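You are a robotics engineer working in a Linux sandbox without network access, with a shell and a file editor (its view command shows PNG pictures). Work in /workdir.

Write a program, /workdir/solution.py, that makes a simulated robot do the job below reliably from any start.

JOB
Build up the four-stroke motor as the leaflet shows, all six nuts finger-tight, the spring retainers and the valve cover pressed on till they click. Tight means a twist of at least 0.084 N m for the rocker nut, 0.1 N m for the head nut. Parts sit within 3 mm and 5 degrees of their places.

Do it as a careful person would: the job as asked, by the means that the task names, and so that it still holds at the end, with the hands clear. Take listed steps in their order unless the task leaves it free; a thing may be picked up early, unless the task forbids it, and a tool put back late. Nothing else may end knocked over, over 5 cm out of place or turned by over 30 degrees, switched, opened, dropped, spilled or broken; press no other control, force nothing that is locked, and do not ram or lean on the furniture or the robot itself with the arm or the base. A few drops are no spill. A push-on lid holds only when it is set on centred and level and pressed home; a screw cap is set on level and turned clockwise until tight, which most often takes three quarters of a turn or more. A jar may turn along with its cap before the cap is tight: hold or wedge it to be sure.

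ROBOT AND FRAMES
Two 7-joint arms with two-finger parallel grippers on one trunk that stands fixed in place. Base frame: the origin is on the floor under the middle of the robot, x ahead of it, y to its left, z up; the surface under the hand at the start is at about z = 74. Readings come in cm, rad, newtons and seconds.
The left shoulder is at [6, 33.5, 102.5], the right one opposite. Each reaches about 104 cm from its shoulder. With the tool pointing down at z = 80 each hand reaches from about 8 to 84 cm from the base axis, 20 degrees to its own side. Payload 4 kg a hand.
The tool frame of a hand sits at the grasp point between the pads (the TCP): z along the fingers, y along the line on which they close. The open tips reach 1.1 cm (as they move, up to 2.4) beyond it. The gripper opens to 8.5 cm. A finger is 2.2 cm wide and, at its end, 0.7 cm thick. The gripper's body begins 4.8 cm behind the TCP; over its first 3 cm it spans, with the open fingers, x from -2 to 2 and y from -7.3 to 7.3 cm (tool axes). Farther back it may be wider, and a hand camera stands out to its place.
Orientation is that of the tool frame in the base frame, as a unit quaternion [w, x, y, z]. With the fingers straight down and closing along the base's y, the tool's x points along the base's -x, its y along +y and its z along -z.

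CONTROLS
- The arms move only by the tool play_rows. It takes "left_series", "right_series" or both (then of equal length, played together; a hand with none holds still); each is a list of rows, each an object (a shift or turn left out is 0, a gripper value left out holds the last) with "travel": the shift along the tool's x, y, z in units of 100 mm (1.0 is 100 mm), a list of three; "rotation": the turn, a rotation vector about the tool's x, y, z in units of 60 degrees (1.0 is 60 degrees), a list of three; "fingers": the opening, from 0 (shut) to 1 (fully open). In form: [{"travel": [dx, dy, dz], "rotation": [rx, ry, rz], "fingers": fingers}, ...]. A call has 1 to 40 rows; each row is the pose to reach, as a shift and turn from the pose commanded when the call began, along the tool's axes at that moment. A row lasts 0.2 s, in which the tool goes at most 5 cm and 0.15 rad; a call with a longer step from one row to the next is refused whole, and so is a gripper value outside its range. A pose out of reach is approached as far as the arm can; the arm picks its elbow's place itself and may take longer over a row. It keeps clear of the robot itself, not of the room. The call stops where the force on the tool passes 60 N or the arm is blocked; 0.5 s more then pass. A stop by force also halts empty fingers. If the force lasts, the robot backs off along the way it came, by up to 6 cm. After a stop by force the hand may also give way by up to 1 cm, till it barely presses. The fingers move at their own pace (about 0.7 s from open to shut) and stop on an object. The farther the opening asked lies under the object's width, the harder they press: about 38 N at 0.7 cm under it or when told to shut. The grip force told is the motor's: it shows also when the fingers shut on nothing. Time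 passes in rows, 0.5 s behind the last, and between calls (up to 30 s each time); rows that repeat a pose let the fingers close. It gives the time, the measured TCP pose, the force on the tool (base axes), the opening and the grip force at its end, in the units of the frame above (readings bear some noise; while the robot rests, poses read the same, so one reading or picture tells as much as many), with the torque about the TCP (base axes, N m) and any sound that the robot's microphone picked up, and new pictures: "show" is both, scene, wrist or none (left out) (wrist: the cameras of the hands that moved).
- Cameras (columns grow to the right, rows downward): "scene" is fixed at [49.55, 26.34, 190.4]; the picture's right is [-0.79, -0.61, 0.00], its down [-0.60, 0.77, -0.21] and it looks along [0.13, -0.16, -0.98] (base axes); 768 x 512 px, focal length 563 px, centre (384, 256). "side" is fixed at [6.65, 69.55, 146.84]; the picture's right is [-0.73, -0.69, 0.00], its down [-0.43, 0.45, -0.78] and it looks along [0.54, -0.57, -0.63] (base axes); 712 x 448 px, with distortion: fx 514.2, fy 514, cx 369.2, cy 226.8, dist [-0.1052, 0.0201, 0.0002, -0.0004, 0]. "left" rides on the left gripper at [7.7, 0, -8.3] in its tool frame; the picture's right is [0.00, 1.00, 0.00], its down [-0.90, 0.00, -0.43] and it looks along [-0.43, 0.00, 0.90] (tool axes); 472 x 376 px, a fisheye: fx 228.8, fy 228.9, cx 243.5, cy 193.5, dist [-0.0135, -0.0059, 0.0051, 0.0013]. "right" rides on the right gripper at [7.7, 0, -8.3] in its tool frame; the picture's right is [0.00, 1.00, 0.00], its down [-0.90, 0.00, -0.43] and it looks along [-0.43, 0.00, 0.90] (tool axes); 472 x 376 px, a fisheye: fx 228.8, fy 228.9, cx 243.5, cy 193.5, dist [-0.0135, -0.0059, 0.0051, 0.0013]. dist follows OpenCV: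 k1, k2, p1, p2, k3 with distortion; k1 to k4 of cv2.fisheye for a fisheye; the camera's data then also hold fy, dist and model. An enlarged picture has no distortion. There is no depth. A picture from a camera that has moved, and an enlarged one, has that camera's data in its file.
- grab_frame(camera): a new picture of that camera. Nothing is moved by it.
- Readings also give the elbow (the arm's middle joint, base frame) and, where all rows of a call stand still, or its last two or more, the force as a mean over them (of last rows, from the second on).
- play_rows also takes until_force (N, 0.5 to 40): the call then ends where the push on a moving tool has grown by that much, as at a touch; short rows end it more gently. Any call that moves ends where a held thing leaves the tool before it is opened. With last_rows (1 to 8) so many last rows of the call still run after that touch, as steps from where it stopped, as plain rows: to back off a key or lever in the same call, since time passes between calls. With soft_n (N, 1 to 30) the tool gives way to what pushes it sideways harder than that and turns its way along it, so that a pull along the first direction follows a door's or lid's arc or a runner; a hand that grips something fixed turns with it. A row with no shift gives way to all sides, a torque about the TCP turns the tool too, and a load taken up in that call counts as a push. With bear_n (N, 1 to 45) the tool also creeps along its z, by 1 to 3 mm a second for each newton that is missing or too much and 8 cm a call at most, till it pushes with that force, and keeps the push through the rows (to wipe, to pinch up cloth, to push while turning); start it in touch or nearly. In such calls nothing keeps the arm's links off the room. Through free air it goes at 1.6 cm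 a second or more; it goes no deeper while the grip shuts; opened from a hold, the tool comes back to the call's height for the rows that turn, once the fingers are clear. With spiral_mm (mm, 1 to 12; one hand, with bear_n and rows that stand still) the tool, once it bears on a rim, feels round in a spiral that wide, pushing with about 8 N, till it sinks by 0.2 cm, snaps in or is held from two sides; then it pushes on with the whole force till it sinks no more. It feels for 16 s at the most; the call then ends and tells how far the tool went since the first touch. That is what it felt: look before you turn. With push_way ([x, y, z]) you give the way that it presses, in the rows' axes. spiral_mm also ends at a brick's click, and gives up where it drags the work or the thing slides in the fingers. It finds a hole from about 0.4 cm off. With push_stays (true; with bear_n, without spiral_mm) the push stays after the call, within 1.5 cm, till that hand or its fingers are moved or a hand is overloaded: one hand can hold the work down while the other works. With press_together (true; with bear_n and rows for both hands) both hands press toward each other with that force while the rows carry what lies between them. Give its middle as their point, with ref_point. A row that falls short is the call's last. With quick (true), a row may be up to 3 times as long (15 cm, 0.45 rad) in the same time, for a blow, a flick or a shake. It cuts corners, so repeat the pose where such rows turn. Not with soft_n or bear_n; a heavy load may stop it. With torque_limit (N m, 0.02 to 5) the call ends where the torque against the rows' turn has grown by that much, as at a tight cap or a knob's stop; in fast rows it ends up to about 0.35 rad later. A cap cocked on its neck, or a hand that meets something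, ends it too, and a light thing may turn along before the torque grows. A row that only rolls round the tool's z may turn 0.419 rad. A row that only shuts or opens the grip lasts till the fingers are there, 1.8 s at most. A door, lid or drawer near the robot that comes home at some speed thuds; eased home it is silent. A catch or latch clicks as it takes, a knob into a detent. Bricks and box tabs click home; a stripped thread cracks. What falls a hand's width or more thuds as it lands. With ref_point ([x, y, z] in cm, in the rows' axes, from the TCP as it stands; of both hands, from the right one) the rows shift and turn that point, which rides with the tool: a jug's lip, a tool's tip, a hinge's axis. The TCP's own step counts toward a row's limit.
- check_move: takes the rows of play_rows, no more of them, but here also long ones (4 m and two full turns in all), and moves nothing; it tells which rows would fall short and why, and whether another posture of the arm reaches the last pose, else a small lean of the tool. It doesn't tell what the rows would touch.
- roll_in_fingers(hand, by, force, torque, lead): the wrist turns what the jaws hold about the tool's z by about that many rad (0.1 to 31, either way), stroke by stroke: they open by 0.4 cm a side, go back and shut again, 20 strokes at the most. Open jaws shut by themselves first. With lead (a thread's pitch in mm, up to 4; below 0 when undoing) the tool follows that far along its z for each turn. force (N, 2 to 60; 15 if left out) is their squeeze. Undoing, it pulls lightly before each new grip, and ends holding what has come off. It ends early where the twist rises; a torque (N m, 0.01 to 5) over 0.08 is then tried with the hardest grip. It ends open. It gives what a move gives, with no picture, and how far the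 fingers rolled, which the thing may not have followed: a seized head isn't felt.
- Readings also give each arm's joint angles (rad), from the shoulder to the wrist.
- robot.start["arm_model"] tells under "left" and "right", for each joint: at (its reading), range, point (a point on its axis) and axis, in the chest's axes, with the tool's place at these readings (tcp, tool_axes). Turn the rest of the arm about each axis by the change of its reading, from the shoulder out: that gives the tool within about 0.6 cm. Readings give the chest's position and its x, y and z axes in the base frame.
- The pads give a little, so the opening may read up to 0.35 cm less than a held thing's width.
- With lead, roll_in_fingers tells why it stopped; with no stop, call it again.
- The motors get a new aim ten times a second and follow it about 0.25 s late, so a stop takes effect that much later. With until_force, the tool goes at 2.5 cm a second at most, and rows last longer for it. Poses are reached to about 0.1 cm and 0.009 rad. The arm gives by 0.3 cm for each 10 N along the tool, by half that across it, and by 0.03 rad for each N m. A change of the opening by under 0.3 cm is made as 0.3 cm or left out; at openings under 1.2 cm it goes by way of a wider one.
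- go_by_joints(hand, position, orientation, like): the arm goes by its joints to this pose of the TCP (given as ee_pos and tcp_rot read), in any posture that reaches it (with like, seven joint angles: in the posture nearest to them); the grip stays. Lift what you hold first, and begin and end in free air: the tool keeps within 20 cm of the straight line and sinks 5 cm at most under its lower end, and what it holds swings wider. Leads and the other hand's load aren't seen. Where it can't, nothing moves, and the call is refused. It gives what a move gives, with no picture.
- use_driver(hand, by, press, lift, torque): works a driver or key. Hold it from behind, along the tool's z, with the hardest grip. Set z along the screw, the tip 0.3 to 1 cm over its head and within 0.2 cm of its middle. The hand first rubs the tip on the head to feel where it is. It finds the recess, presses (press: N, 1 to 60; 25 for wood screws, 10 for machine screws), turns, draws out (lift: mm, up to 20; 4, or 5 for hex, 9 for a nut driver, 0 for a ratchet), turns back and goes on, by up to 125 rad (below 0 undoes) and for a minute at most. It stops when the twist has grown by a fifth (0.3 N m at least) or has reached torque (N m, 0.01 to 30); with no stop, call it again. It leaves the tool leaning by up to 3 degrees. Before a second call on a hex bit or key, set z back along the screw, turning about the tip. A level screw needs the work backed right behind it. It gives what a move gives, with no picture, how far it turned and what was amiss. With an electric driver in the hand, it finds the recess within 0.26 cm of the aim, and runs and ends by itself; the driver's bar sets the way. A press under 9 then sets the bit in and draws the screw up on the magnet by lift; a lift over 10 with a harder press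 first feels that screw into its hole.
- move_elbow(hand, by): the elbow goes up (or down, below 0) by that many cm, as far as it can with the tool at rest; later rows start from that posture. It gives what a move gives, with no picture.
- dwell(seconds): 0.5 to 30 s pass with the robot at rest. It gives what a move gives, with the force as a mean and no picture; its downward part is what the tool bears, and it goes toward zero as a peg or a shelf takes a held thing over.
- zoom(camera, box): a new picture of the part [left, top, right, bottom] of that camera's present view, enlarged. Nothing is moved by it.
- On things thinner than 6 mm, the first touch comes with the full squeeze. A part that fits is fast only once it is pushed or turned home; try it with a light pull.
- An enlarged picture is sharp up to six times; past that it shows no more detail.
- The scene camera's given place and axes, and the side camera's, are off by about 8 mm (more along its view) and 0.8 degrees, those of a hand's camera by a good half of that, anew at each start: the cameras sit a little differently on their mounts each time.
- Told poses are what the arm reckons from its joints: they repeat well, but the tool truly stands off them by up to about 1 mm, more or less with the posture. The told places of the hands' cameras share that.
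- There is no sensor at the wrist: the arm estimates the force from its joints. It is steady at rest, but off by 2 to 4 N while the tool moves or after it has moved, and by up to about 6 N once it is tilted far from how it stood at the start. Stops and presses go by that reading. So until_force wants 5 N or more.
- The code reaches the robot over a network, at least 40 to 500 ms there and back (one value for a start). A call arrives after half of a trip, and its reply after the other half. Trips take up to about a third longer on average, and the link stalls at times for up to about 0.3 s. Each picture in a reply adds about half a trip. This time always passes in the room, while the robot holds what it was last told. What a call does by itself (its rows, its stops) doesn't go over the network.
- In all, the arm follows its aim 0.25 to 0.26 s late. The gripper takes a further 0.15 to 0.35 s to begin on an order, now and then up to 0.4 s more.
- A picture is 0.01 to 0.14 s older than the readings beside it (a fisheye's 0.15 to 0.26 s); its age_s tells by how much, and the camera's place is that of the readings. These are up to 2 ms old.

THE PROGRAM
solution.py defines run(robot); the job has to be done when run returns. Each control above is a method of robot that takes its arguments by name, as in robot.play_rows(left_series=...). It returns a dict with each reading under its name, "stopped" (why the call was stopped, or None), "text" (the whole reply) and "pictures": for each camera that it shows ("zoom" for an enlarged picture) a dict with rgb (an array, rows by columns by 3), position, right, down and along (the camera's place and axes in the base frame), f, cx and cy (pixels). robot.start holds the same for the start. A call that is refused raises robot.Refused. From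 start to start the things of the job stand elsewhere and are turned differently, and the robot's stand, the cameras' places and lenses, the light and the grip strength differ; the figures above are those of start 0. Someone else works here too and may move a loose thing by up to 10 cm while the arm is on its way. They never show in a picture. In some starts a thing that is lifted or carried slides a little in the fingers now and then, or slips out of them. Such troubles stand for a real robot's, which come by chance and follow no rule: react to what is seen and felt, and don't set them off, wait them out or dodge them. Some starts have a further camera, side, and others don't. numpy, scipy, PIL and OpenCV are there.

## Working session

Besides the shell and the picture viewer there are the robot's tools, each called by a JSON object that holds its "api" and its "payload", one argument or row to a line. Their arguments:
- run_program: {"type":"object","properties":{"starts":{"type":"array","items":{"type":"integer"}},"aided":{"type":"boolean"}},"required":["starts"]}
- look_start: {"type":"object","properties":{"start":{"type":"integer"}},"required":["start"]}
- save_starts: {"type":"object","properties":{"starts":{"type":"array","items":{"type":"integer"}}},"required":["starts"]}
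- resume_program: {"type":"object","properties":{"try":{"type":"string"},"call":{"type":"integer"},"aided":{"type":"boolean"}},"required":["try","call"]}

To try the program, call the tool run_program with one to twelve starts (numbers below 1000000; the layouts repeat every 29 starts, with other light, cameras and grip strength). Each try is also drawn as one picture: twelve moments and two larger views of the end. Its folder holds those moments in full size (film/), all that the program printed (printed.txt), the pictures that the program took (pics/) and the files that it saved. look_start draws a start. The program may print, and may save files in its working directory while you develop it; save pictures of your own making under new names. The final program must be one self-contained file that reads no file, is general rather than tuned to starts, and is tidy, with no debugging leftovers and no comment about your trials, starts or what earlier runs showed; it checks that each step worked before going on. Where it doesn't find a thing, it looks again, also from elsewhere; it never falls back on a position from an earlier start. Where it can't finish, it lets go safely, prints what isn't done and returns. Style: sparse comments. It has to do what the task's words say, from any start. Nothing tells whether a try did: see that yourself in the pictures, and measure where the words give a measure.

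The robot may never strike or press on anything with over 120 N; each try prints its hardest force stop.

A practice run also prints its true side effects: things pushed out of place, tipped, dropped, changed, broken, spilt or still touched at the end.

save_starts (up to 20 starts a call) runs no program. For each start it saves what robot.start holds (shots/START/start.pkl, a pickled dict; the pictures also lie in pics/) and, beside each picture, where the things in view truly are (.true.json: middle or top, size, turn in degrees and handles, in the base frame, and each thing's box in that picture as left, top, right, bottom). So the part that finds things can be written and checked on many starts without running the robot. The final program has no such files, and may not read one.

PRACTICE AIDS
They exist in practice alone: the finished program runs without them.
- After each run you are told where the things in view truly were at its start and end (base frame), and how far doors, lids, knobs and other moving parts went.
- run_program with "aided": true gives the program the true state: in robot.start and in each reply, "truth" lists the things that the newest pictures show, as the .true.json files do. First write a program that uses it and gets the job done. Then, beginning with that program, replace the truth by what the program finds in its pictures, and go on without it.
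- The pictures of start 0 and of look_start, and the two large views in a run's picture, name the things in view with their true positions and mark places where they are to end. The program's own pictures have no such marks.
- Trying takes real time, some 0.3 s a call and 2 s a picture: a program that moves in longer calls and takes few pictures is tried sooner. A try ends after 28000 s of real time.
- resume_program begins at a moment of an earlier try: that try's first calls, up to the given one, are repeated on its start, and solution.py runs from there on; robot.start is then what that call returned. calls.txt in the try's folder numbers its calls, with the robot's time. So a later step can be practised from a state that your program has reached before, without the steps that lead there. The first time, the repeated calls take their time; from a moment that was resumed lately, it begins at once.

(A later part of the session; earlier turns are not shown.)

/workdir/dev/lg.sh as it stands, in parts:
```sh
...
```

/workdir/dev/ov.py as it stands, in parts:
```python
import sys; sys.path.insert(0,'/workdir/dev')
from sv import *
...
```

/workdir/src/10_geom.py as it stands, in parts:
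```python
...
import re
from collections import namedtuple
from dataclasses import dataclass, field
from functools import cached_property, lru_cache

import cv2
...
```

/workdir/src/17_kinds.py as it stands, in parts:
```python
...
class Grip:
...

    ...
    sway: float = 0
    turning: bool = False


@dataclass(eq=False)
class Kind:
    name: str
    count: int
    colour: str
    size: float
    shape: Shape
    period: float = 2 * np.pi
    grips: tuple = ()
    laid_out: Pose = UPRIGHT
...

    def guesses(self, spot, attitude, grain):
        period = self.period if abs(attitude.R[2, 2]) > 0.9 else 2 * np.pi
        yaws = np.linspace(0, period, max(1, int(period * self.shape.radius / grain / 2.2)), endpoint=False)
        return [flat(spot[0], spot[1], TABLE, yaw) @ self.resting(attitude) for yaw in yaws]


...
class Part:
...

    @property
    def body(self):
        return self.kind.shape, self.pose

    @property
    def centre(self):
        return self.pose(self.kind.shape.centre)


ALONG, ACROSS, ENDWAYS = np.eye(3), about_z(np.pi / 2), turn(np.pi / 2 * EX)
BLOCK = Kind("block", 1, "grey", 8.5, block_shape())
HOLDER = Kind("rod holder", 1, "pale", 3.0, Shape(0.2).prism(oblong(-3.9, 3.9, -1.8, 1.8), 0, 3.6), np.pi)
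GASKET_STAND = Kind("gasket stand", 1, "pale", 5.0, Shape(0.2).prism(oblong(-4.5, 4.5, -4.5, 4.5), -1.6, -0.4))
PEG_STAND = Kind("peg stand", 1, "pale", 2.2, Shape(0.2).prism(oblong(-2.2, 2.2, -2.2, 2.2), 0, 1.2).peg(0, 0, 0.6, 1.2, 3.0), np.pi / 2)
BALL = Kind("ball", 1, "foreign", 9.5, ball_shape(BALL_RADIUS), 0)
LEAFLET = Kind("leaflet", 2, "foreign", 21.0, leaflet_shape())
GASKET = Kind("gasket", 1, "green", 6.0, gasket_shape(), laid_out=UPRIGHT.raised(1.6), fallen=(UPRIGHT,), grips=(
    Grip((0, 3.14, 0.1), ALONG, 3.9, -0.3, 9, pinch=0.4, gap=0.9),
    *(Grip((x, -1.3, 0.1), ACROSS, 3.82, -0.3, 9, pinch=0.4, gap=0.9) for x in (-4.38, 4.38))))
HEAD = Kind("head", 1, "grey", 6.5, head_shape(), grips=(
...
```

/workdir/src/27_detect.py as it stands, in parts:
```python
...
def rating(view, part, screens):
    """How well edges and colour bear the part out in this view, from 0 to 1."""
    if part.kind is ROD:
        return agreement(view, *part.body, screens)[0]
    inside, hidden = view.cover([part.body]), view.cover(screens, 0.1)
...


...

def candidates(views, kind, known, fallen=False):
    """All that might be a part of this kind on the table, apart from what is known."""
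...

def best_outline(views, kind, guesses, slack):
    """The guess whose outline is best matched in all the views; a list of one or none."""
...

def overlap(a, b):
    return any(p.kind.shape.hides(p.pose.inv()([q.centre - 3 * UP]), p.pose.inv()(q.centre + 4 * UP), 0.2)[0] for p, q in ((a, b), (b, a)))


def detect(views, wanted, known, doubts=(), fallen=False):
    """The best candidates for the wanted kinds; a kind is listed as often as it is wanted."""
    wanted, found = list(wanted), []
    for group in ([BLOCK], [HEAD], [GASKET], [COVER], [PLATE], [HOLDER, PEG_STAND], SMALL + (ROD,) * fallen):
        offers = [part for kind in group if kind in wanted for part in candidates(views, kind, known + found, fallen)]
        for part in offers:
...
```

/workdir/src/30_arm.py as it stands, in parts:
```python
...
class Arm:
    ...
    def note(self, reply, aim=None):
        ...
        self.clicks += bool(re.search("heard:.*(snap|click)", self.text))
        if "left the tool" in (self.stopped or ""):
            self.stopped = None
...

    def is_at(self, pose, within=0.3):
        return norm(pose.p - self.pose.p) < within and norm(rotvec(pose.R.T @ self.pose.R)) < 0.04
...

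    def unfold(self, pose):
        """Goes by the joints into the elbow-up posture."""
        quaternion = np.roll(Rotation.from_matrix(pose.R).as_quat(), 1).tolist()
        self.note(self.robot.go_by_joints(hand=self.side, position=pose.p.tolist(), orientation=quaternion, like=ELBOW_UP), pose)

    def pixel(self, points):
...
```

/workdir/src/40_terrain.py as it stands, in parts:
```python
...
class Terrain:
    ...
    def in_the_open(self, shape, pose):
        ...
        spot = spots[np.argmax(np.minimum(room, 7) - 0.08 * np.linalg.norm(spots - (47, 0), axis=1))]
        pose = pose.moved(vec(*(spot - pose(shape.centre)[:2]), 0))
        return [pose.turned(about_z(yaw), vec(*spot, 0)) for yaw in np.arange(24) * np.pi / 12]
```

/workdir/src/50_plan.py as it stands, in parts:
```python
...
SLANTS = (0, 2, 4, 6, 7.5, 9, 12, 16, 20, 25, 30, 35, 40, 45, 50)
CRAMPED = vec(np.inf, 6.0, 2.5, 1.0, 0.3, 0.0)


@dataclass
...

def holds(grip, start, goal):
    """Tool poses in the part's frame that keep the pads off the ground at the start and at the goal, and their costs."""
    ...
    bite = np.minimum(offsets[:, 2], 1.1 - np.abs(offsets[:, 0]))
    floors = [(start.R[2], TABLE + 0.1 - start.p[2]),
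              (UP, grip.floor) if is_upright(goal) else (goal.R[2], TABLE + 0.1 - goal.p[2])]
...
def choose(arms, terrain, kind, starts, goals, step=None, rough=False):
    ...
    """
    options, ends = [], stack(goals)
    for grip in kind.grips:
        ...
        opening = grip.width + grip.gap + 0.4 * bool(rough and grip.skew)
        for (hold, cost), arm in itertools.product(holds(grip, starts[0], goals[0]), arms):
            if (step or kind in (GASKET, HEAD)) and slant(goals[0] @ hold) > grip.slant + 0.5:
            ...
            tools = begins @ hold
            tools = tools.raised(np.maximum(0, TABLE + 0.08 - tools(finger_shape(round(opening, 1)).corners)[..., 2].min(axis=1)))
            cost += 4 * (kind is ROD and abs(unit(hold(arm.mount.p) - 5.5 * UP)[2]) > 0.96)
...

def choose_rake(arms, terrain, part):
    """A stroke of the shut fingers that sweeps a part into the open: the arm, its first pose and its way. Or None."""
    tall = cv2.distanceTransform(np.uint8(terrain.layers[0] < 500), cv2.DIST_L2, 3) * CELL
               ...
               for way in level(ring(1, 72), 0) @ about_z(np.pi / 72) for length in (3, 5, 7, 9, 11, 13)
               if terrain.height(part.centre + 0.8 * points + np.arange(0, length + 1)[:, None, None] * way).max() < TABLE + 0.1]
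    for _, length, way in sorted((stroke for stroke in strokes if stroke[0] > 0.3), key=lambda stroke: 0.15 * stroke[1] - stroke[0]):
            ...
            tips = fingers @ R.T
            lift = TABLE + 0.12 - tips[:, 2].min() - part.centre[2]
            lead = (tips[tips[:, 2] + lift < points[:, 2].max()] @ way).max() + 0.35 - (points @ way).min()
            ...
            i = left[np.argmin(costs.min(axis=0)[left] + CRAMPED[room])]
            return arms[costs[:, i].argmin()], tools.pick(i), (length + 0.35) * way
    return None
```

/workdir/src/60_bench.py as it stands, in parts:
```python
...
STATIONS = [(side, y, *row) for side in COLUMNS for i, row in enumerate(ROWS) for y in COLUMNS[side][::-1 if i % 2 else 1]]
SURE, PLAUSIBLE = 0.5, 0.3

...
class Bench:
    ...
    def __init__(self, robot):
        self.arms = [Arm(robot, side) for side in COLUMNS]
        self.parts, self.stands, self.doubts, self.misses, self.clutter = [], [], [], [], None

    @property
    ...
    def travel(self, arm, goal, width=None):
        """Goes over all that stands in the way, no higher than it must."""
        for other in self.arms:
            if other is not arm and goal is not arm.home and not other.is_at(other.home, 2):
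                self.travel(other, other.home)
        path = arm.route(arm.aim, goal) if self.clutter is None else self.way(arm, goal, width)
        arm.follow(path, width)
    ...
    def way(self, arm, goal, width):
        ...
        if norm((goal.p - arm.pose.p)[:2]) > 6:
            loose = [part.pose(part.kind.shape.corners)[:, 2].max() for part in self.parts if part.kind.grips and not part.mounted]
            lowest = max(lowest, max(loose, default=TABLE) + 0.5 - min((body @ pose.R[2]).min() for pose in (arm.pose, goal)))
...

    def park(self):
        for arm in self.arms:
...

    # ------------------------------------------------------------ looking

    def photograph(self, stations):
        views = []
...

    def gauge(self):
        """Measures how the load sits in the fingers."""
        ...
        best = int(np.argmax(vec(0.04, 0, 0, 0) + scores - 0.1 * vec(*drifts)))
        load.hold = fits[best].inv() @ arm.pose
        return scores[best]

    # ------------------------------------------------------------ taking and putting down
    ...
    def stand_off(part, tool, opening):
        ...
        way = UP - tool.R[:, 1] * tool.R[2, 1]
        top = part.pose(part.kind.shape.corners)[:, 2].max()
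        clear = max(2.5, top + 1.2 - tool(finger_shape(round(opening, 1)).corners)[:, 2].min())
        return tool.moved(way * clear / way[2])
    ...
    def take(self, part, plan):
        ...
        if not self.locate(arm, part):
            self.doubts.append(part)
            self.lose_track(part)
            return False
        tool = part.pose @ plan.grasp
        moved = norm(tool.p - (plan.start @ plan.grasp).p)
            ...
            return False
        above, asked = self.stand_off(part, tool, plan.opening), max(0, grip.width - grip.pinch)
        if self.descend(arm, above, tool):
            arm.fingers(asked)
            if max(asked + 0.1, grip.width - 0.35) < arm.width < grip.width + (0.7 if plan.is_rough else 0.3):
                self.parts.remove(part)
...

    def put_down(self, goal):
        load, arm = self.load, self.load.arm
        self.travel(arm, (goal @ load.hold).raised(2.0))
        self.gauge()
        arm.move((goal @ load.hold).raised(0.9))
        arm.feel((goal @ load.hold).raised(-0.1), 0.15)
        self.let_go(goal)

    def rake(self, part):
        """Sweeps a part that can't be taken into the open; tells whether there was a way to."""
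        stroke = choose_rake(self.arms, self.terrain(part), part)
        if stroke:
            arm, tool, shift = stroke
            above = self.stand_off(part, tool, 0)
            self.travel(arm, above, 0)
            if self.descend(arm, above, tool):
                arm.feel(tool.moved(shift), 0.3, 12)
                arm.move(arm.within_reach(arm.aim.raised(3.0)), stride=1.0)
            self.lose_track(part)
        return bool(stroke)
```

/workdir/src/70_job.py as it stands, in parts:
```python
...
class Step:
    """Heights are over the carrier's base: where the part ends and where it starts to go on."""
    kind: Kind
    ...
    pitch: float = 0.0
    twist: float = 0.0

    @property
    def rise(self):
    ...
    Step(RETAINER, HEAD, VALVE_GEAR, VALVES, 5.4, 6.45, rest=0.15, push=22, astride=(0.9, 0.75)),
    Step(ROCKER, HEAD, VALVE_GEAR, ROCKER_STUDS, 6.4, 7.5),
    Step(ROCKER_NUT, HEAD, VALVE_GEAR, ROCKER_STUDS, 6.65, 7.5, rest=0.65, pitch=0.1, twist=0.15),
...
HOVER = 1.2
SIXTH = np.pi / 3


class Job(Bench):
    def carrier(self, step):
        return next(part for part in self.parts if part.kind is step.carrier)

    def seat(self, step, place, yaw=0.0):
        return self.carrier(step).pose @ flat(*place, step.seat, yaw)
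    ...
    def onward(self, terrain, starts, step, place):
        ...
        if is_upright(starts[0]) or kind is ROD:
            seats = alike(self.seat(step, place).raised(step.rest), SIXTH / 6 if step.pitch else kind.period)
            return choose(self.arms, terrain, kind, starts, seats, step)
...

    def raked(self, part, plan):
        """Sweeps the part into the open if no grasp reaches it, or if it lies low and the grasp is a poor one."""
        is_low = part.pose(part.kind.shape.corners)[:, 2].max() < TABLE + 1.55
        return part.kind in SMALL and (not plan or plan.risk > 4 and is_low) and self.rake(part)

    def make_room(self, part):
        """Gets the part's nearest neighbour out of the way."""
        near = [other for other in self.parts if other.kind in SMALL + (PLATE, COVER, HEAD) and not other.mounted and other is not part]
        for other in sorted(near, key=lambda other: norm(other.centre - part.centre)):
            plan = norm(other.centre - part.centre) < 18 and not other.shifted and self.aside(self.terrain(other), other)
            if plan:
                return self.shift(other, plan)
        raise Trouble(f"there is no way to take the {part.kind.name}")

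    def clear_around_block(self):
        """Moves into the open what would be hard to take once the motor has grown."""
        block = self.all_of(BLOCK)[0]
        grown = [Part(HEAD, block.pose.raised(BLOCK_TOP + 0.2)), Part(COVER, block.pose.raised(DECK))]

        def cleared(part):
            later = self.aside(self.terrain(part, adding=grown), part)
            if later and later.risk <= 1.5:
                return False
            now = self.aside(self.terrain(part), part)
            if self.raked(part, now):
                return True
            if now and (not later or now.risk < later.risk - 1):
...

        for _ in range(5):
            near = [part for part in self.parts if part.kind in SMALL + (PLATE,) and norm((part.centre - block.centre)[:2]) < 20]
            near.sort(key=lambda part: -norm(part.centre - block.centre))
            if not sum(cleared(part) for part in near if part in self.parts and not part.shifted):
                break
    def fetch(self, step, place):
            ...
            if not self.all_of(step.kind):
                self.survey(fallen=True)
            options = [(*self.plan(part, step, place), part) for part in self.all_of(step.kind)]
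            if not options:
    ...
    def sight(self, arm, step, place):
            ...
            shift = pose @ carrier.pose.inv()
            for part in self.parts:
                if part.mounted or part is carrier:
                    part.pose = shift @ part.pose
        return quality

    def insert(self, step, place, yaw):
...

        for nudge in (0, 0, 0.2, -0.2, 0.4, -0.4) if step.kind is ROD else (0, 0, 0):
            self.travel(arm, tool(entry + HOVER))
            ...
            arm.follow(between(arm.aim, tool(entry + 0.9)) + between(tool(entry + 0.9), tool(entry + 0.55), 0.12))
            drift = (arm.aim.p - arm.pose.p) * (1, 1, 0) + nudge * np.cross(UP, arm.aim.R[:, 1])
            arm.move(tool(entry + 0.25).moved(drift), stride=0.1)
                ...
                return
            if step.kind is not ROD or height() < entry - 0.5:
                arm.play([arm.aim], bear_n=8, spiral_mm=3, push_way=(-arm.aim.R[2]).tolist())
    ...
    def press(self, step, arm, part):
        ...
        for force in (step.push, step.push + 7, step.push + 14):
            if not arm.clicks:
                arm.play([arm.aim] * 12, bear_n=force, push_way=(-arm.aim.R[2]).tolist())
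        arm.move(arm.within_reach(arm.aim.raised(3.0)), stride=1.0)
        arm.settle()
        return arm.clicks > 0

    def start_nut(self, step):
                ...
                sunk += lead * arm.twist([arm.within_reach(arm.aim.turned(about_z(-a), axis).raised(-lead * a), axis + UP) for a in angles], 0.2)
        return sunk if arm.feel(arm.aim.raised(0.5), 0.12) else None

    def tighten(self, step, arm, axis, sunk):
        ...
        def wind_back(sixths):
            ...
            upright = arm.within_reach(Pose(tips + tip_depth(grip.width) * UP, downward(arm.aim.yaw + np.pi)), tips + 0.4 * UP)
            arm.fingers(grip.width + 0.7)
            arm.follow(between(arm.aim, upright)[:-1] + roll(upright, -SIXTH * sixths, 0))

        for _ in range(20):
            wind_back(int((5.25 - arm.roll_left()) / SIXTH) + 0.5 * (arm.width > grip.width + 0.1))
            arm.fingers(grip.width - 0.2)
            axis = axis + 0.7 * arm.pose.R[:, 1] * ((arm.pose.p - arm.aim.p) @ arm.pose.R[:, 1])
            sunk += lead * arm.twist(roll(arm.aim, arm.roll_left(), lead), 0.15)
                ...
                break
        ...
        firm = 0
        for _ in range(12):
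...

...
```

```bash
cd /workdir && python -c "
import pickle
s=pickle.load(open('shots/0/start.pkl','rb')); print(s['arm_model']['left']['range'], s['arm_model']['right']['range'])"; W=200 dev/lg.sh 32 34 3 3 v | grep -v dwell | sed -E 's/ e \[[^]]*\]//' | grep -B7 -A10 -m1 "TROUBLE" | cut -c1-210; W=200 dev/lg.sh 32 54 7 8 | grep -v dwell | cut -c1-260 | head -24
```

```text
[[-3.05433, 3.05433], [-2.19911, 2.19911], [-3.05433, 3.05433], [0.03491, 2.53073], [-3.05433, 3.05433], [-2.04204, 2.04204], [-3.05433, 3.05433]] [[-3.05433, 3.05433], [-2.19911, 2.19911], [-3.05433, 3.05433], [0.03491, 2.53073], [-3.05433, 3.05433], [-2.04204, 2.04204], [-3.05433, 3.05433]]
[396 842s] . r 17 [65.82 -3.28 89.6 ] F [0.5 0.1 -0.9] M0.04 w 1.96 0.0 q7 2.8 
[397 844s] . r 1 g1.1 [65.82 -3.27 89.62] F [0.8 0.1 -0.6] M-0.01 w 1.44 20.5 q7 2.8 
[398 846s] . r 3 {'torque_limit': 0.15} [65.8 -3.27 89.63] F [1.4 0. 0.6] M0.07 w 1.32 20.5 q7 3.1 right hand out of reach, approached as far as the arm can: row 3 (row 3: joint 7 
[399 847s] . r 1 g2.0 [65.79 -3.27 89.63] F [0.2 0.1 0.4] M0.12 w 2.04 0.2 q7 3.1 
[400 850s] . r 16 [65.76 -3.25 89.56] F [1.3 0.3 2.2] M-0.09 w 2.04 0.0 q7 3.1 right hand out of reach, approached as far as the arm can: row 2 (row 2: joint 7 at its end (1 is at
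[401 851s] . r 16 [65.76 -3.25 89.57] F [-0.3 -0.7 1.3] M0.02 w 2.04 0.0 q7 3.1 right hand out of reach, approached as far as the arm can: row 2 (row 2: joint 7 at its end (1 is a
[402 852s] . r 16 [65.75 -3.25 89.69] F [0.6 -0.4 1.1] M0.18 w 2.04 0.0 q7 3.1 right hand out of reach, approached as far as the arm can: row 2 (row 2: joint 7 at its end (1 is at 
[402 852s] TROUBLE Trouble('the right arm did not get through') ['attempt', 'tighten', 'wind_back', 'follow']
[402 852s] RECOVER
[405 856s] . r 1 g2.6 [65.75 -3.25 89.68] F [0.5 -0.4 1.2] M0.18 w 2.64 0.1 q7 3.1 
[406 858s] . r 6 [65.7 -3.37 90.4 ] F [0.2 2.1 -1.6] M0.08 w 2.64 0.1 q7 3.1 right hand out of reach, approached as far as the arm can: row 2 (row 2: joint 7 at its end (1 is at 
[407 859s] . r 6 [65.77 -3.43 90.48] F [1. -0.9 0.8] M0.04 w 2.64 0.0 q7 3.1 right hand out of reach, approached as far as the arm can: row 2 (row 2: joint 7 at its end (1 is at t
[408 860s] . r 6 [65.74 -3.4 90.35] F [0. 0.8 0.8] M0.05 w 2.64 0.0 q7 3.1 right hand out of reach, approached as far as the arm can: row 2 (row 2: joint 7 at its end (1 is at th
[408 860s] RECOVER
[411 864s] . r 1 g3.2 [65.74 -3.4 90.37] F [0.7 0.2 0.2] M0.08 w 3.24 0.1 q7 3.1 
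[412 865s] . r 6 [65.75 -3.49 91.12] F [0. -0.2 -1.6] M0.10 w 3.24 0.1 q7 3.1 right hand out of reach, approached as far as the arm can: row 2 (row 2: joint 7 at its end (1 is at 
[413 867s] . r 6 [65.73 -3.62 91.52] F [0.3 -1.2 -0.2] M0.00 w 3.24 0.1 q7 3.1 right hand out of reach, approached as far as the arm can: row 3 (row 3: joint 7 at its end (1 is a
[414 868s] . r 5 [65.69 -3.47 91.63] F [-0.4 -2. 0.8] M0.06 w 3.24 0.0 q7 3.1 right hand out of reach, approached as far as the arm can: row 2 (row 2: joint 7 at its end (1 is at
[849 1276s] ==== STEP 7 push rod (-1.9, 2.6) real 1874
[849 1276s] TAKE push rod [71.07 -18.65 80.15] q0.63 right final cost 7.3 risk 0.0 grip 0 slant 20 20 forced 0 roll 1.7 -2.5
[855 1290s] locate rod holder q 0.51 d(base) [-0.02 -0.04 -0. ] d(tool) [0.04 0.01 -0.01] r(tool) [0.1 -0. 0.1] at [70.35 -16.44 74. ] TRUE push rod [-0.65 2.34 4.3 ] y-73.0 t2 [74.6, 85.7]
[856 1290s] locate push rod q 0.74 d(base) [-0.02 -0.04 -0. ] d(tool) [0.04 0.02 -0.01] r(tool) [1.5 -0.5 -0.4] at [71.04 -18.68 74.6 ] TRUE push rod [0.12 -0.1 -0.05] y-73.0 t2 [74.6, 85.7]
[860 1297s] TROUBLE Trouble('the push rod slipped out') ['attempt', 'fetch', 'take', 'follow', 'play', 'note']
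[860 1297s] RECOVER
[888 1321s] STOCK ball(83,-12)1.00 leaflet(87,27)1.00 leaflet(87,-56)1.00 block(62,12)0.84 cover(61,52)0.84 peg stand(69,-35)0.73 rod holder(70,-16)0.51 spring(55,-5)0.90 spring(44,-18)0.89 rocker(41,
[888 1321s] TAKE push rod [69.68 -14.16 80.15] q0.63 right final cost 7.3 risk 0.0 grip 0 slant 20 20 forced 0 roll -1.8 -2.5
[892 1336s] locate rod holder q 0.55 d(base) [-0.1 0.18 -0. ] d(tool) [0.18 0.07 -0.06] r(tool) [0.1 -0. 0.5] at [70.26 -16.26 74. ] TRUE push rod [-0.65 2.16 4.3 ] y-74.0 t2 [74.6, 85.7]
[893 1336s] locate push rod q 0.57 d(base) [-0.11 0.15 -0. ] d(tool) [0.17 0.04 -0.06] r(tool) [0.6 -1.3 0.3] at [69.57 -14. 74.6 ] TRUE push rod [0.09 -0.21 -0.05] y-74.0 t2 [74.6, 85.7]
[900 1348s] sight guide plate q 0.84 d(base) [-0.2 0.26 0. ] d(tool) [0.14 0.29 -0.05] r(tool) [0. 0. 0.1] at [61.88 12.13 87.8 ] TRUE guide plate [0.17 -0.15 -0.05] y-90.0 t0 [87.8, 89.5]
[901 1348s] gauge push rod q 0.74 d(base) [0.09 0.12 -0.02] d(tool) [-0.1 0.1 0.05] r(tool) [-0.3 -0.6 0.1] at [64.79 13.92 89.22] TRUE push rod [0.18 -0.08 0.03] y-34.0 t1 [89.3, 100.3]
[907 1362s] bottom push rod q -0.0 d(base) [-0.02 -0.03 -0.03] d(tool) [0.03 -0.03 0.02] r(tool) [0.2 0.1 -0.1] at [64.5 14.09 78.64] TRUE push rod [0.12 -0.11 0.01] y-34.0 t0 [78.7, 89.8]
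[907 1362s] seat err [0.05 0.03 -0.11]
[911 1367s] check push rod q 0.66 d(base) [0. 0. -0.03] d(tool) [0.01 0. 0.03] r(tool) [-0.1 -0. 0.1] at [64.45 14.07 78.72] TRUE push rod [0.24 -0.15 -0.07] y-34.0 t0 [78.7, 89.8]
[911 1367s] ==== STEP 8 push rod (1.9, 2.6) real 1987
[911 1367s] RAKE push rod [77.35 -18.28 74.29]
[911 1367s] RAKED False
[911 1367s] TAKE rocker [68.71 -27.5 74.6 ] q0.82 right SHIFT cost 0.7 risk 0.0 grip 0 slant 2 2 forced 0 roll -0.8 -0.1
[915 1376s] locate rocker q 0.86 d(base) [0.03 -0.05 0. ] d(tool) [-0.02 0.05 -0. ] r(tool) [-0. -0. 0.1] at [68.74 -27.54 74. ] TRUE rocker arm [0.06 -0.16 -0. ] y137.0 t0 [74.0, 75.2]
[922 1388s] gauge rocker q 0.84 d(base) [0.01 0.03 -0.02] d(tool) [0.03 -0. 0.02] r(tool) [0.1 -0.5 -0.3] at [35.97 18. 75.97] TRUE rocker arm [0.13 -0.01 0.03] y152.0 t0 [76.0, 77.2]
[927 1396s] RAKE push rod [77.35 -18.28 74.29]
[927 1396s] RAKED False
[927 1396s] TAKE rocker nut [63.17 -26.45 74.65] q0.57 right SHIFT cost 0.5 risk 0.0 grip 1 slant 0 0 forced 0 roll -0.1 -0.1
```

```bash
cd /workdir && cp -r src v/src_ctx9a && cat > /tmp/e.py <<'EOF'
import sys; sys.path.insert(0,'/workdir/dev')
from ed import *
# ---- geometry
rep('10_geom.py','from collections import namedtuple\nfrom dataclasses import dataclass, field\n','from collections import namedtuple\nfrom contextlib import suppress\nfrom dataclasses import dataclass, replace\n')
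# ---- kinds
rep('17_kinds.py','''    turning: bool = False

''','''    turning: bool = False

    @property
    def asked(self):
        return max(0, self.width - self.pinch)

    @property
    def least(self):
        """The opening under which the pads hold nothing."""
        return max(self.asked + 0.1, self.width - 0.35)

''')
rep('17_kinds.py','''    def guesses(self, spot, attitude, grain):''','''    def ground(self, pose):
        """The height of what it rests on in that pose, not counting a stand of its own."""
        return max(TABLE, pose(self.shape.corners)[:, 2].min() - self.laid_out.p[2])

    def guesses(self, spot, attitude, grain):''')
rep('17_kinds.py','[flat(spot[0], spot[1], TABLE, yaw) @ self.resting(attitude) for yaw in yaws]','[flat(*spot, yaw) @ self.resting(attitude) for yaw in yaws]')
rep('17_kinds.py','''        return self.pose(self.kind.shape.centre)
''','''        return self.pose(self.kind.shape.centre)

    @property
    def top(self):
        return self.pose(self.kind.shape.corners)[:, 2].max()

    @property
    def ground(self):
        return self.kind.ground(self.pose)
''')
rep('17_kinds.py','Grip((0, 3.14, 0.1), ALONG','Grip((0, 3.14, 0.25), ALONG')
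rep('17_kinds.py','Grip((x, -1.3, 0.1), ACROSS','Grip((x, -1.3, 0.25), ACROSS')
# ---- detection
rep('27_detect.py','''    if part.kind is ROD:
        return agreement''','''    if part.ground > TABLE + 0.3:
        return agreement''')
block('27_detect.py','def candidates(','def best_outline','''def on_table(views, kind, known, attitudes):
    """All that might be a part of this kind on the table, apart from what is known."""
    screens = [part.body for part in known]
    offers = [(merit, spot, view) for view in views for merit, spot in spots(view, kind, view.cover(screens + [view.hand], 0.12))]
    grain, tried, found = np.clip(0.03 * kind.shape.radius, 0.07, 0.2), [], []
    for _, spot, view in sorted(offers, key=lambda offer: -offer[0]):
        if len(tried) >= (24 if kind in LARGE else 3 * kind.count + 8) or kind in LARGE and any(part.quality > 0.6 for part in found):
            break
        if spot[0] > 95 or any(norm(spot - other) < 0.3 * kind.size + 0.3 for other in tried):
            continue
        tried.append(spot)
        near = [part.body for part in known if norm(part.centre - spot) < part.kind.shape.radius + kind.shape.radius + 6]
        showing = [v for v in views if v.shows(v.pixel(spot), -50)]
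        for attitude in attitudes:
            guesses = kind.guesses((*spot[:2], TABLE), attitude, grain)
            best = [pose for score, pose in search(view, kind.shape, guesses, 0.4 + 0.6 * kind.size, grain, near + [view.hand]) if score > 0.07]
            turned_round = [pose for pose in best if norm(rotvec(pose.R.T @ best[0].R)) > 1.2]
            found += [judge(Part(kind, pose), showing, near) for pose in best[:1] + turned_round[:1]]
    return found


def on_motor(views, kind, known, attitudes):
    """All that might be a part of this kind on the block's foot or on top of the motor."""
    motor = [part for part in known if part.mounted or part.kind is BLOCK]
    block = next(part for part in motor if part.kind is BLOCK)
    screens, offers = [part.body for part in motor], []
    top = DECK if any(part.kind is HEAD for part in motor) else BLOCK_TOP + 0.1
    for x, y in itertools.product(np.linspace(-8, 8, 7), np.linspace(-6.2, 6.2, 6)):
        spot = block.pose(vec(x, y, top if abs(x) < 6 and abs(y) < 5 else 0.7))
        probe = Part(kind, kind.guesses(spot, UPRIGHT, 9)[0])
        view = max(views, key=lambda view: in_sight(view, probe, screens + [view.hand]))
        for attitude in attitudes if in_sight(view, probe, screens + [view.hand]) > 0.4 else ():
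            offers += search(view, kind.shape, kind.guesses(spot, attitude, 0.1), 1.4, 0.07, screens + [view.hand])[:1]
    found = [judge(Part(kind, pose), views, screens) for _, pose in sorted(offers, key=lambda offer: -offer[0])[:20]]
    return [replace(part, quality=part.quality - 0.1) for part in found]


def in_holder(views, known, untouched):
    """The rods that stand in their holder."""
    rods = [Part(ROD, holder.pose @ Pose((x, 0, 0.6)), 0.65) for holder in known if holder.kind is HOLDER for x in (-2.35, 2.35)]
    return [rod for rod in rods if untouched or judge(replace(rod, quality=0), views, [part.body for part in known]).quality > 0.22]


def candidates(views, kind, known, untouched):
    """Once the work has begun, a part may also have fallen over, or onto the motor."""
    if kind is ROD:
        return in_holder(views, known, untouched) + ([] if untouched else on_table(views, kind, known, kind.fallen))
    attitudes = (kind.laid_out,) + (() if untouched else kind.fallen)
    found = on_table(views, kind, known, attitudes)
    if kind in SMALL and any(part.mounted for part in known) and all(part.quality < 0.55 for part in found):
        found += on_motor(views, kind, known, attitudes)
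    return found


''')
block('27_detect.py','def overlap(',None,'''def overlap(a, b):
    def pierces(part, other):
        foot = vec(*part.centre[:2], max(part.ground + 0.25, part.centre[2] - 1.5))
        return other.kind.shape.hides(other.pose.inv()([foot]), other.pose.inv()(part.centre + 4 * UP), 0.2)[0]

    return pierces(a, b) or pierces(b, a)


''')
# ---- arm
block('30_arm.py','''        if "left the tool" in (self.stopped or ""):''','    def is_at(','''        slipped = "left the tool" in (self.stopped or "")
        self.stopped = None if slipped else self.stopped
        if self.load and (slipped or self.width < self.load.grip.least):
            self.dropped, self.load = replace(self.load.part, pose=self.load.pose), None
            raise Trouble(f"the {self.dropped.kind.name} slipped out")

''')
rep('30_arm.py','''    def unfold(self, pose):
        """Goes by the joints into the elbow-up posture."""
        quaternion = np.roll(Rotation.from_matrix(pose.R).as_quat(), 1).tolist()
        self.note(self.robot.go_by_joints(hand=self.side, position=pose.p.tolist(), orientation=quaternion, like=ELBOW_UP), pose)
''','''    def unwind(self):
        """Turns the wrist off its end stop."""
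        roll = self.sign * self.joints[6]
        if abs(roll) > 2.9:
            self.move(self.aim @ flat(0, 0, 0, -0.5 * np.sign(roll)))

    def unfold(self, pose):
        """Goes by the joints into the elbow-up posture, if it can."""
        quaternion = np.roll(Rotation.from_matrix(pose.R).as_quat(), 1).tolist()
        with suppress(self.robot.Refused):
            self.note(self.robot.go_by_joints(hand=self.side, position=pose.p.tolist(), orientation=quaternion, like=ELBOW_UP), pose)
''')
# ---- terrain
rep('40_terrain.py','pose = pose.moved(vec(*(spot - pose(shape.centre)[:2]), 0))','pose = pose.moved(vec(*(spot - pose(shape.centre)[:2]), TABLE - pose(shape.corners)[:, 2].min()))')
# ---- plan
rep('50_plan.py','def holds(grip, start, goal):','def holds(kind, grip, start, goal):')
rep('50_plan.py','floors = [(start.R[2], TABLE + 0.1 - start.p[2]),','floors = [(start.R[2], kind.ground(start) + 0.1 - start.p[2]),')
rep('50_plan.py','holds(grip, starts[0], goals[0])','holds(kind, grip, starts[0], goals[0])')
rep('50_plan.py','options, ends = [], stack(goals)','options, ends, ground = [], stack(goals), kind.ground(starts[0])')
rep('50_plan.py','np.maximum(0, TABLE + 0.08 - tools(','np.maximum(0, ground + 0.08 - tools(')
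rep('50_plan.py','''def choose_rake(arms, terrain, part):
    """A stroke of the shut fingers that sweeps a part into the open: the arm, its first pose and its way. Or None."""''','''def rakes(arms, terrain, part):
    """Strokes of the shut fingers that sweep a part toward the open, the best first."""''')
rep('50_plan.py','[:, None, None] * way).max() < TABLE + 0.1]','[:, None, None] * way).max() < part.ground + 0.1]')
rep('50_plan.py','lift = TABLE + 0.12 - tips','lift = part.ground + 0.12 - tips')
rep('50_plan.py','''            return arms[costs[:, i].argmin()], tools.pick(i), (length + 0.35) * way
    return None
''','''            yield Stroke(arms[costs[:, i].argmin()], tools.pick(i), (length + 0.35) * way, part.pose.moved(length * way))
''')
rep('50_plan.py','CRAMPED = vec(np.inf, 6.0, 2.5, 1.0, 0.3, 0.0)\n','CRAMPED = vec(np.inf, 6.0, 2.5, 1.0, 0.3, 0.0)\nStroke = namedtuple("Stroke", "arm tool shift goal")\n')
# ---- bench
rep('60_bench.py','SURE, PLAUSIBLE = 0.5, 0.3','SIDESTEPS = ((0, 0), (-4, 7), (-3, -7))\nSURE, LIKELY, PLAUSIBLE = 0.5, 0.42, 0.3')
rep('60_bench.py','''        self.parts, self.stands, self.doubts, self.misses, self.clutter = [], [], [], [], None
''','''        self.parts, self.stands, self.doubts, self.misses = [], [], [], []
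        self.clutter, self.sidesteps = None, itertools.cycle(SIDESTEPS)
''')
rep('60_bench.py','''        for other in self.arms:
            if other is not arm and goal is not arm.home and not other.is_at(other.home, 2):
                self.travel(other, other.home)
''','''        for other in self.arms if goal is not arm.home else ():
            if other is not arm or arm.is_tangled and not arm.load:
                self.retire(other)
''')
rep('60_bench.py','loose = [part.pose(part.kind.shape.corners)[:, 2].max() for part','loose = [part.top for part')
block('60_bench.py','    def park(self):','    # ------------------------------------------------------------ looking','''    def retire(self, arm):
        """Brings the empty hand home; by the joints if the arm is tangled, or stuck high up."""
        try:
            if not arm.is_at(arm.home, 2):
                self.travel(arm, arm.home)
        except Trouble:
            if arm.pose.p[2] < TABLE + 24:
                raise
        if arm.is_tangled or not arm.is_at(arm.home, 2):
            arm.unfold(arm.home)

''')
block('60_bench.py','    def photograph(','    def gauge(','''    def photograph(self, stations, dx=0, dy=0):
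        views = []
        for side, y, x, tilt, middle in stations:
            arm = next(arm for arm in self.arms if arm.side == side)
            self.travel(arm, Pose((x + dx, y + dy, 106), downward(np.pi, tilt)), 8.5)
            views.append(arm.overview(middle, y + dy, 21))
        return views

    def missing(self):
        return [kind for kind in LARGE + SMALL + (ROD,) if sum(part.kind is kind for part in self.parts) < kind.count]

    def take_stock(self, views, least=-np.inf):
        """Adds the best candidates for all that is missing; those that have disappointed before count for less."""
        for group in ([BLOCK], [HEAD], [GASKET], [COVER], [PLATE], [HOLDER, PEG_STAND], [ROD], SMALL):
            offers = [part for kind in group if kind in self.missing()
                      for part in candidates(views, kind, self.parts, self.clutter is None) if part.quality > 0.25]
            for part in offers:
                part.quality -= 0.12 * sum(other.kind is part.kind and norm(other.centre - part.centre) < 1 for other in self.doubts)
            for part in sorted(offers, key=lambda part: -part.quality):
                if part.kind in self.missing() and part.quality > least and not any(overlap(part, other) for other in self.parts):
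                    self.parts.append(part)

    def survey(self):
        """Looks over the whole table, from other places than the last time."""
        views = self.photograph(STATIONS, *next(self.sidesteps))
        self.parts = [part for part in self.parts if part.mounted or part.quality > SURE]
        far = [view for view in views if view.pose.p[0] > 60]
        self.parts += [] if self.all_of(BALL) else find_ball(far)
        self.parts += [] if self.all_of(LEAFLET) else find_leaflets(far)
        self.take_stock(views)
        self.clutter = clutter_map(views, self.parts)

    def look_around(self, spot):
        """Looks for what is missing from the stations that are nearest to the spot."""
        nearest = sorted(STATIONS, key=lambda station: norm(vec(station[4], station[1]) - spot[:2]))[:4]
        self.take_stock(self.photograph([station for station in STATIONS if station in nearest]), LIKELY)

    def is_in_holder(self, part):
        return part.kind is ROD and is_upright(part.pose) and not part.mounted and bool(self.all_of(HOLDER))

    def lose_track(self, part):
        """Forgets where the part was, and looks for it."""
        gone = self.all_of(HOLDER) + list(filter(self.is_in_holder, self.parts)) if self.is_in_holder(part) else [part]
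        self.parts = [other for other in self.parts if other not in gone]
        self.doubts.append(part)
        self.look_around(part.centre)

    def locate(self, arm, part):
        """Takes a close look at a resting part; tells whether it may still be about where it was last seen."""
        shape, radius, slack, pivot, prior, backed = part.kind.shape, 1.2, ON_TABLE, None, None, False
        if self.is_in_holder(part):
            holder = self.all_of(HOLDER)[0]
            within = holder.pose.inv() @ part.pose
            backed = self.locate(arm, holder)
            part.pose = holder.pose @ within
            prior = flat(*part.pose.p, part.pose.yaw)
            guesses = [prior.turned(turn(vec(a, b, 0))) for a, b in itertools.product(np.linspace(-0.06, 0.06, 5), repeat=2)]
            radius, slack, pivot = 0.2, vec(0.08, 0.08, 0.02, 0.05, 0.05, 0), vec(0, 0, 0)
        else:
            spread = 0 if not part.kind.period and is_upright(part.pose) else min(0.5, 0.9 / shape.radius)
            guesses = [part.pose.turned(about_z(yaw), part.centre) for yaw in np.unique(np.linspace(-spread, spread, 9))]
        view = arm.look(part.centre, shape.radius + 1.2)
        screens = self.screens(view, part)
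        if in_sight(view, part, screens) < 0.25:
            return True
        ranked = search(view, shape, guesses, radius, np.clip(0.02 * shape.radius, 0.04, 0.1), screens)
        seen = [Part(part.kind, fit([(view, shape, screens)], pose, slack, reach=0.2, pivot=pivot, prior=prior)) for _, pose in ranked[:3]]
        quality, pose = max(((rating(view, one, screens), one.pose) for one in seen), key=lambda item: item[0], default=(0, None))
        if quality > PLAUSIBLE:
            part.pose, part.quality = pose, quality
        return backed or quality > PLAUSIBLE

''')
rep('60_bench.py','''        load.hold = fits[best].inv() @ arm.pose
        return scores[best]
''','''        if scores[best] > 0.2:
            load.hold = fits[best].inv() @ arm.pose
        return scores[best]
''')
rep('60_bench.py','''        top = part.pose(part.kind.shape.corners)[:, 2].max()
        clear = max(2.5, top + 1.2''','''        clear = max(2.5, part.top + 1.2''')
rep('60_bench.py','''            self.doubts.append(part)
            self.lose_track(part)
            return False
        tool =''','''            self.lose_track(part)
            return False
        tool =''')
rep('60_bench.py','''        above, asked = self.stand_off(part, tool, plan.opening), max(0, grip.width - grip.pinch)
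        if self.descend(arm, above, tool):
            arm.fingers(asked)
            if max(asked + 0.1, grip.width - 0.35) < arm.width <''','''        above, is_flat = self.stand_off(part, tool, plan.opening), part.top < TABLE + 0.3
        if self.descend(arm, above, tool.raised(-0.15 * is_flat)):
            arm.fingers(grip.asked)
            if grip.least < arm.width <''')
block('60_bench.py','    def put_down(',None,'''    def put_down(self, goal):
        load, arm = self.load, self.load.arm
        rim = max(0, self.terrain().depth(goal(load.part.kind.shape.corners), 0))
        self.travel(arm, (goal @ load.hold).raised(rim + 2.0))
        self.gauge()
        arm.move((goal @ load.hold).raised(rim + 0.9))
        arm.feel((goal @ load.hold).raised(-0.1), 0.15)
        self.let_go(goal)

    def rake(self, part, stroke):
        arm, before = stroke.arm, part.centre
        self.travel(arm, self.stand_off(part, stroke.tool, 0), 0)
        if self.locate(arm, part):
            if norm(part.centre - before) > 0.6:
                return
            tool = stroke.tool.moved(part.centre - before)
            if self.descend(arm, self.stand_off(part, tool, 0), tool):
                arm.feel(tool.moved(stroke.shift), 0.3, 12)
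                arm.move(arm.within_reach(arm.aim.raised(3.0)), stride=1.0)
        self.lose_track(part)

    def free_hands(self):
        """Puts a load back where it was, and draws the fingers off whatever they were at."""
        for arm in self.arms:
            arm.settle()
            arm.unwind()
            if arm.load:
                self.put_down(arm.load.part.pose)
            elif not arm.is_at(arm.home, 2):
                arm.fingers(min(8.5, arm.width + 0.6))
                arm.move(arm.within_reach(arm.aim.raised(3.0)), stride=0.6)
                arm.settle()

    def withdraw(self):
        """Tells whether both hands got home, empty."""
        for _ in range(3):
            with suppress(Exception):
                self.free_hands()
                for arm in self.arms:
                    self.retire(arm)
                return True
        return False


''')
# ---- job
rep('70_job.py','''    """Heights are over the carrier's base: where the part ends and where it starts to go on."""''','''    """Seat and entry are heights over the carrier's base: where the part ends and where it starts to go on.

    Rest is how far over its seat it lies until it is fastened. Drag is the turn that its nut will give it.
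    """''')
rep('70_job.py','''    twist: float = 0.0
''','''    twist: float = 0.0
    drag: float = 0.0
''')
rep('70_job.py','Step(ROCKER, HEAD, VALVE_GEAR, ROCKER_STUDS, 6.4, 7.5),','Step(ROCKER, HEAD, VALVE_GEAR, ROCKER_STUDS, 6.4, 7.5, drag=-0.025),')
rep('70_job.py','SIXTH = np.pi / 3\n','SIXTH = np.pi / 3\nNUDGES = ((0, 0), (0.17, 0), (-0.17, 0), (0, 0), (0, 0.14), (0, -0.14), (0.35, 0), (-0.35, 0))\n')
rep('70_job.py','''        return next(part for part in self.parts if part.kind is step.carrier)
''','''        for part in self.parts:
            if part.kind is step.carrier:
                return part
        raise Trouble(f"the {step.carrier.name} is nowhere to be seen")
''')
rep('70_job.py','alike(self.seat(step, place).raised(step.rest),','alike(self.seat(step, place, -step.drag).raised(step.rest),')
block('70_job.py','    def raked(','    def clear_around_block','''    def raked(self, part, plan):
        """Sweeps the part toward the open if no grasp reaches it, or if it lies low and that makes for a far better one."""
        if part.kind not in SMALL or plan and (plan.risk <= 4 or part.top > TABLE + 1.55):
            return False
        terrain, best, least = self.terrain(part), None, plan.risk - 1.5 if plan else np.inf
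        for stroke in itertools.islice(rakes(self.arms, terrain, part), 6):
            then = self.aside(terrain, replace(part, pose=stroke.goal))
            risk = then.risk if then else 99
            if risk < least:
                best, least = stroke, risk - 1.5
            if least < 0:
                break
        if best:
            self.rake(part, best)
        return bool(best)

    def make_room(self, part):
        """Gets the part's nearest neighbour out of the way; if there is none, the part may not be what it seems."""
        near = [other for other in self.parts if other.kind in SMALL + (PLATE, COVER, HEAD) and not other.mounted and other is not part]
        for other in sorted(near, key=lambda other: norm(other.centre - part.centre)):
            plan = norm(other.centre - part.centre) < 18 and not other.shifted and self.aside(self.terrain(other), other)
            if plan:
                return self.shift(other, plan)
        self.lose_track(part)

''')
rep('70_job.py','''        for _ in range(5):
            near = [part''','''        for _ in range(5):
            if self.missing():
                self.survey()
            near = [part''')
rep('70_job.py','self.survey(fallen=True)\n            options','self.survey()\n            options')
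rep('70_job.py','''        for nudge in (0, 0, 0.2, -0.2, 0.4, -0.4) if step.kind is ROD else (0, 0, 0):''','''        for attempt, (ahead, across) in enumerate(NUDGES):''')
rep('70_job.py','''+ nudge * np.cross(UP, arm.aim.R[:, 1])''','''+ ahead * np.cross(UP, arm.aim.R[:, 1]) + across * arm.aim.R[:, 1]''')
rep('70_job.py','if step.kind is not ROD or height() < entry - 0.5:','if height() < entry - 0.5 or step.kind is HEAD or attempt > 3 and step.kind is not ROD:')
rep('70_job.py','''            if not arm.clicks:
''','''            if not self.has_clicked:
''')
rep('70_job.py','        return arm.clicks > 0\n','        return self.has_clicked\n')
rep('70_job.py','''    def seat(self, step, place, yaw=0.0):''','''    @property
    def has_clicked(self):
        return any(arm.clicks for arm in self.arms)

    def seat(self, step, place, yaw=0.0):''')
rep('70_job.py','return sunk if arm.feel(arm.aim.raised(0.5), 0.12) else None','return sunk if arm.feel(arm.aim.raised(1.0), 0.12) and arm.stopped else None')
rep('70_job.py','between(arm.aim, upright)[:-1] + roll(','between(arm.aim, upright, 0.5)[:-1] + roll(')
block('70_job.py','''        for _ in range(20):
            wind_back''','''        wind_back(round''','''        arm.fingers(grip.width + 0.7)
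        arm.settle()
        askew = False
        for _ in range(20):
            wind_back(int((5.25 - arm.roll_left()) / SIXTH) - 0.5 * askew)
            arm.fingers(grip.width - 0.2)
            axis = axis + 0.7 * arm.pose.R[:, 1] * ((arm.pose.p - arm.aim.p) @ arm.pose.R[:, 1])
            sunk += lead * arm.twist(roll(arm.aim, arm.roll_left(), lead), 0.15)
            askew = arm.width > grip.width + 0.1
            if (arm.stopped or askew) and sunk > step.rest - 0.1 or sunk > step.rest + 0.25:
                break
''')
block('70_job.py','    def check(',None,'''    def fasten(self, step, arm, part, axis, sunk):
        if step.pitch and not self.tighten(step, arm, axis, sunk):
            raise Trouble(f"the {part.kind.name} does not get tight")
        if step.push and not self.press(step, arm, part):
            raise Trouble(f"the {part.kind.name} does not click")

    def check(self, arm, part, least=PLAUSIBLE):
        """How high the part is seen over its seat; infinite if it isn't seen there."""
        shape = part.kind.shape
        view = arm.look(part.pose(10 * UP), 4.5) if part.kind is ROD else arm.look(part.centre, shape.radius + 1.5)
        screens = self.screens(view, part)
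        yaws = np.arange(4) * SIXTH / 4 if part.kind.period == SIXTH else [0]
        guesses = [part.pose @ flat(0, 0, z, yaw) for z in (0, 0.3, 0.6) for yaw in yaws]
        fits = [fit([(view, shape, screens)], pose, vec(0.08, 0.08, 0.2, 0.01, 0.01, 0.1), reach=0.25) for pose in guesses]
        quality, pose = max(((agreement(view, shape, pose, screens)[0], pose) for pose in fits), key=lambda item: item[0])
        offset = part.pose.inv() @ pose
        if quality < least or norm(offset.p[:2]) > 0.45:
            return np.inf
        if part.kind in (HEAD, PLATE):
            part.pose = part.pose @ flat(*offset.p[:2], 0, offset.yaw)
        return offset.p[2]

    # ------------------------------------------------------------ seeing a step through

    def put_on(self, step, place):
        yaw = self.fetch(step, place)
        part, arm = self.load.part, self.load.arm
        for each in self.arms:
            each.clicks = 0
        for _ in range(3):
            self.insert(step, place, yaw)
            sunk = self.start_nut(step) if step.pitch else 0.0
            if sunk is not None:
                break
        else:
            raise Trouble(f"the {part.kind.name} does not take the thread")
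        seat, part.mounted = self.seat(step, place, yaw), True
        axis = vec(*self.load.pose.p[:2], seat.p[2])
        if step.pitch:
            part.pose, arm.load = seat, None
            self.parts.append(part)
        else:
            self.let_go(seat, 0.6)
        self.fasten(step, arm, part, axis, sunk)
        if self.check(arm, part) > 0.4:
            raise Trouble(f"the {part.kind.name} is not seen on its seat")

    def revisit(self, step, place, part):
        """Has another look at a part that was left on its seat and fastens it, or starts afresh if it is gone."""
        terrain = self.terrain(part)
        plan = self.onward(terrain, terrain.in_the_open(part.kind.shape, part.pose), step, place)
        if not plan:
            raise Trouble(f"there is no way to the {part.kind.name}")
        opening = plan.grip.width + 0.6
        self.travel(plan.arm, self.stand_off(part, plan.goal @ plan.hold, opening).raised(step.rest), opening)
        if step.kind.shape.radius < 6.5:
            self.sight(plan.arm, step, place)
        height = self.check(plan.arm, part)
        if height > step.rest + 0.4:
            self.lose_track(part)
            self.put_on(step, place)
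        else:
            self.fasten(step, plan.arm, part, part.pose.p, step.rest - np.clip(height, 0, step.rest))

    def mount(self, step, place):
        for part in self.all_of(step.kind, mounted=True):
            if norm(part.pose.p - self.seat(step, place).p) < 1:
                return self.revisit(step, place, part)
        if step.kind is HEAD:
            self.clear_around_block()
        self.put_on(step, place)

    def recover(self, step, place):
        """Frees the hands after a mishap, and looks for what has gone astray: it may have fallen onto its seat."""
        self.free_hands()
        arm = next((arm for arm in self.arms if arm.dropped), None)
        if not arm:
            return self.survey()
        part, arm.dropped = arm.dropped, None
        seated = replace(part, pose=self.seat(step, place, (self.carrier(step).pose.inv() @ part.pose).yaw), mounted=True)
        if part.kind is step.kind and norm((part.pose.p - seated.pose.p)[:2]) < 0.6 and self.check(arm, seated, SURE) < step.rest + 0.4:
            self.parts.append(seated)
        else:
            self.look_around(part.centre)

    def persist(self, step, place):
        for attempt in range(6):
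            try:
                if attempt:
                    self.recover(step, place)
                return self.mount(step, place)
            except Exception as trouble:
                reason = str(trouble)
        raise Trouble(reason)


def run(robot):
    job, left = Job(robot), [(step, place) for step in STEPS for place in step.places]
    try:
        job.wake()
        while left:
            job.persist(*left[0])
            left.pop(0)
    except (Trouble, robot.Refused) as trouble:
        print(f"Stopped: {trouble}. Not done: {', '.join(step.kind.name for step, _ in left)}.")
    if not job.withdraw():
        print("The hands could not be brought clear.")
''')
EOF
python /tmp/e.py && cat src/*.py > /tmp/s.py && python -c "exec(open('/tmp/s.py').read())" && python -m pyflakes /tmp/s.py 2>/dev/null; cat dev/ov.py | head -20
```

```text
import sys; sys.path.insert(0,'/workdir/dev')
from sv import *
g5=pickle.load(open('/workdir/v/g5.pkl','rb'))
def cal(c):
    h=np.array([g5['%s%d'%(c['side'][0].upper(),i)] for i in range(6)]); v=view(c); v.pose=v.pose@Pose(h[:3],turn(h[3:])); return v
def draw(v,items,k=2,im=None,gamma=.7):
    if im is None: im=cv2.resize((255*(v.rgb/255.)**gamma).astype(np.uint8),None,fx=k,fy=k,interpolation=cv2.INTER_CUBIC)
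    for shape,pose,*sc in items:
        _,px,n=visible(v,shape,pose,sc[0] if sc else ())
        for u in px: cv2.circle(im,tuple(np.round(((u+.5)*k-.5)*8).astype(int)),8,(255,0,255),-1,cv2.LINE_AA,3)
    return im
def fs(v): return [(finger_shape(round(v.width,1)),v.tool)]
def unpack(d): return View(d['rgb'],Pose(*d['cam']),d['f'],d['c'],Pose(*d['tool']),d['w'])
def survey(n):
    if n>=12: return [unpack(d) for d in pickle.load(open(f'/workdir/runs/021_start{n}/survey.pkl','rb'))]
    S=pickle.load(open(f'/workdir/runs/007_start{n}/shots.pkl','rb')); F=[view(c) for c in S if c['tag']=='fingers']
    E={'left':mount_error(F[:3])[1],'right':mount_error(F[3:])[1]}; S=[c for c in S if c['tag']!='fingers']; out=[]
    for i in range(0,len(S),4):
        T=[view(s) for s in S[i:i+4]]
        for t in T: t.pose=t.pose@E[S[i]['side']]
```

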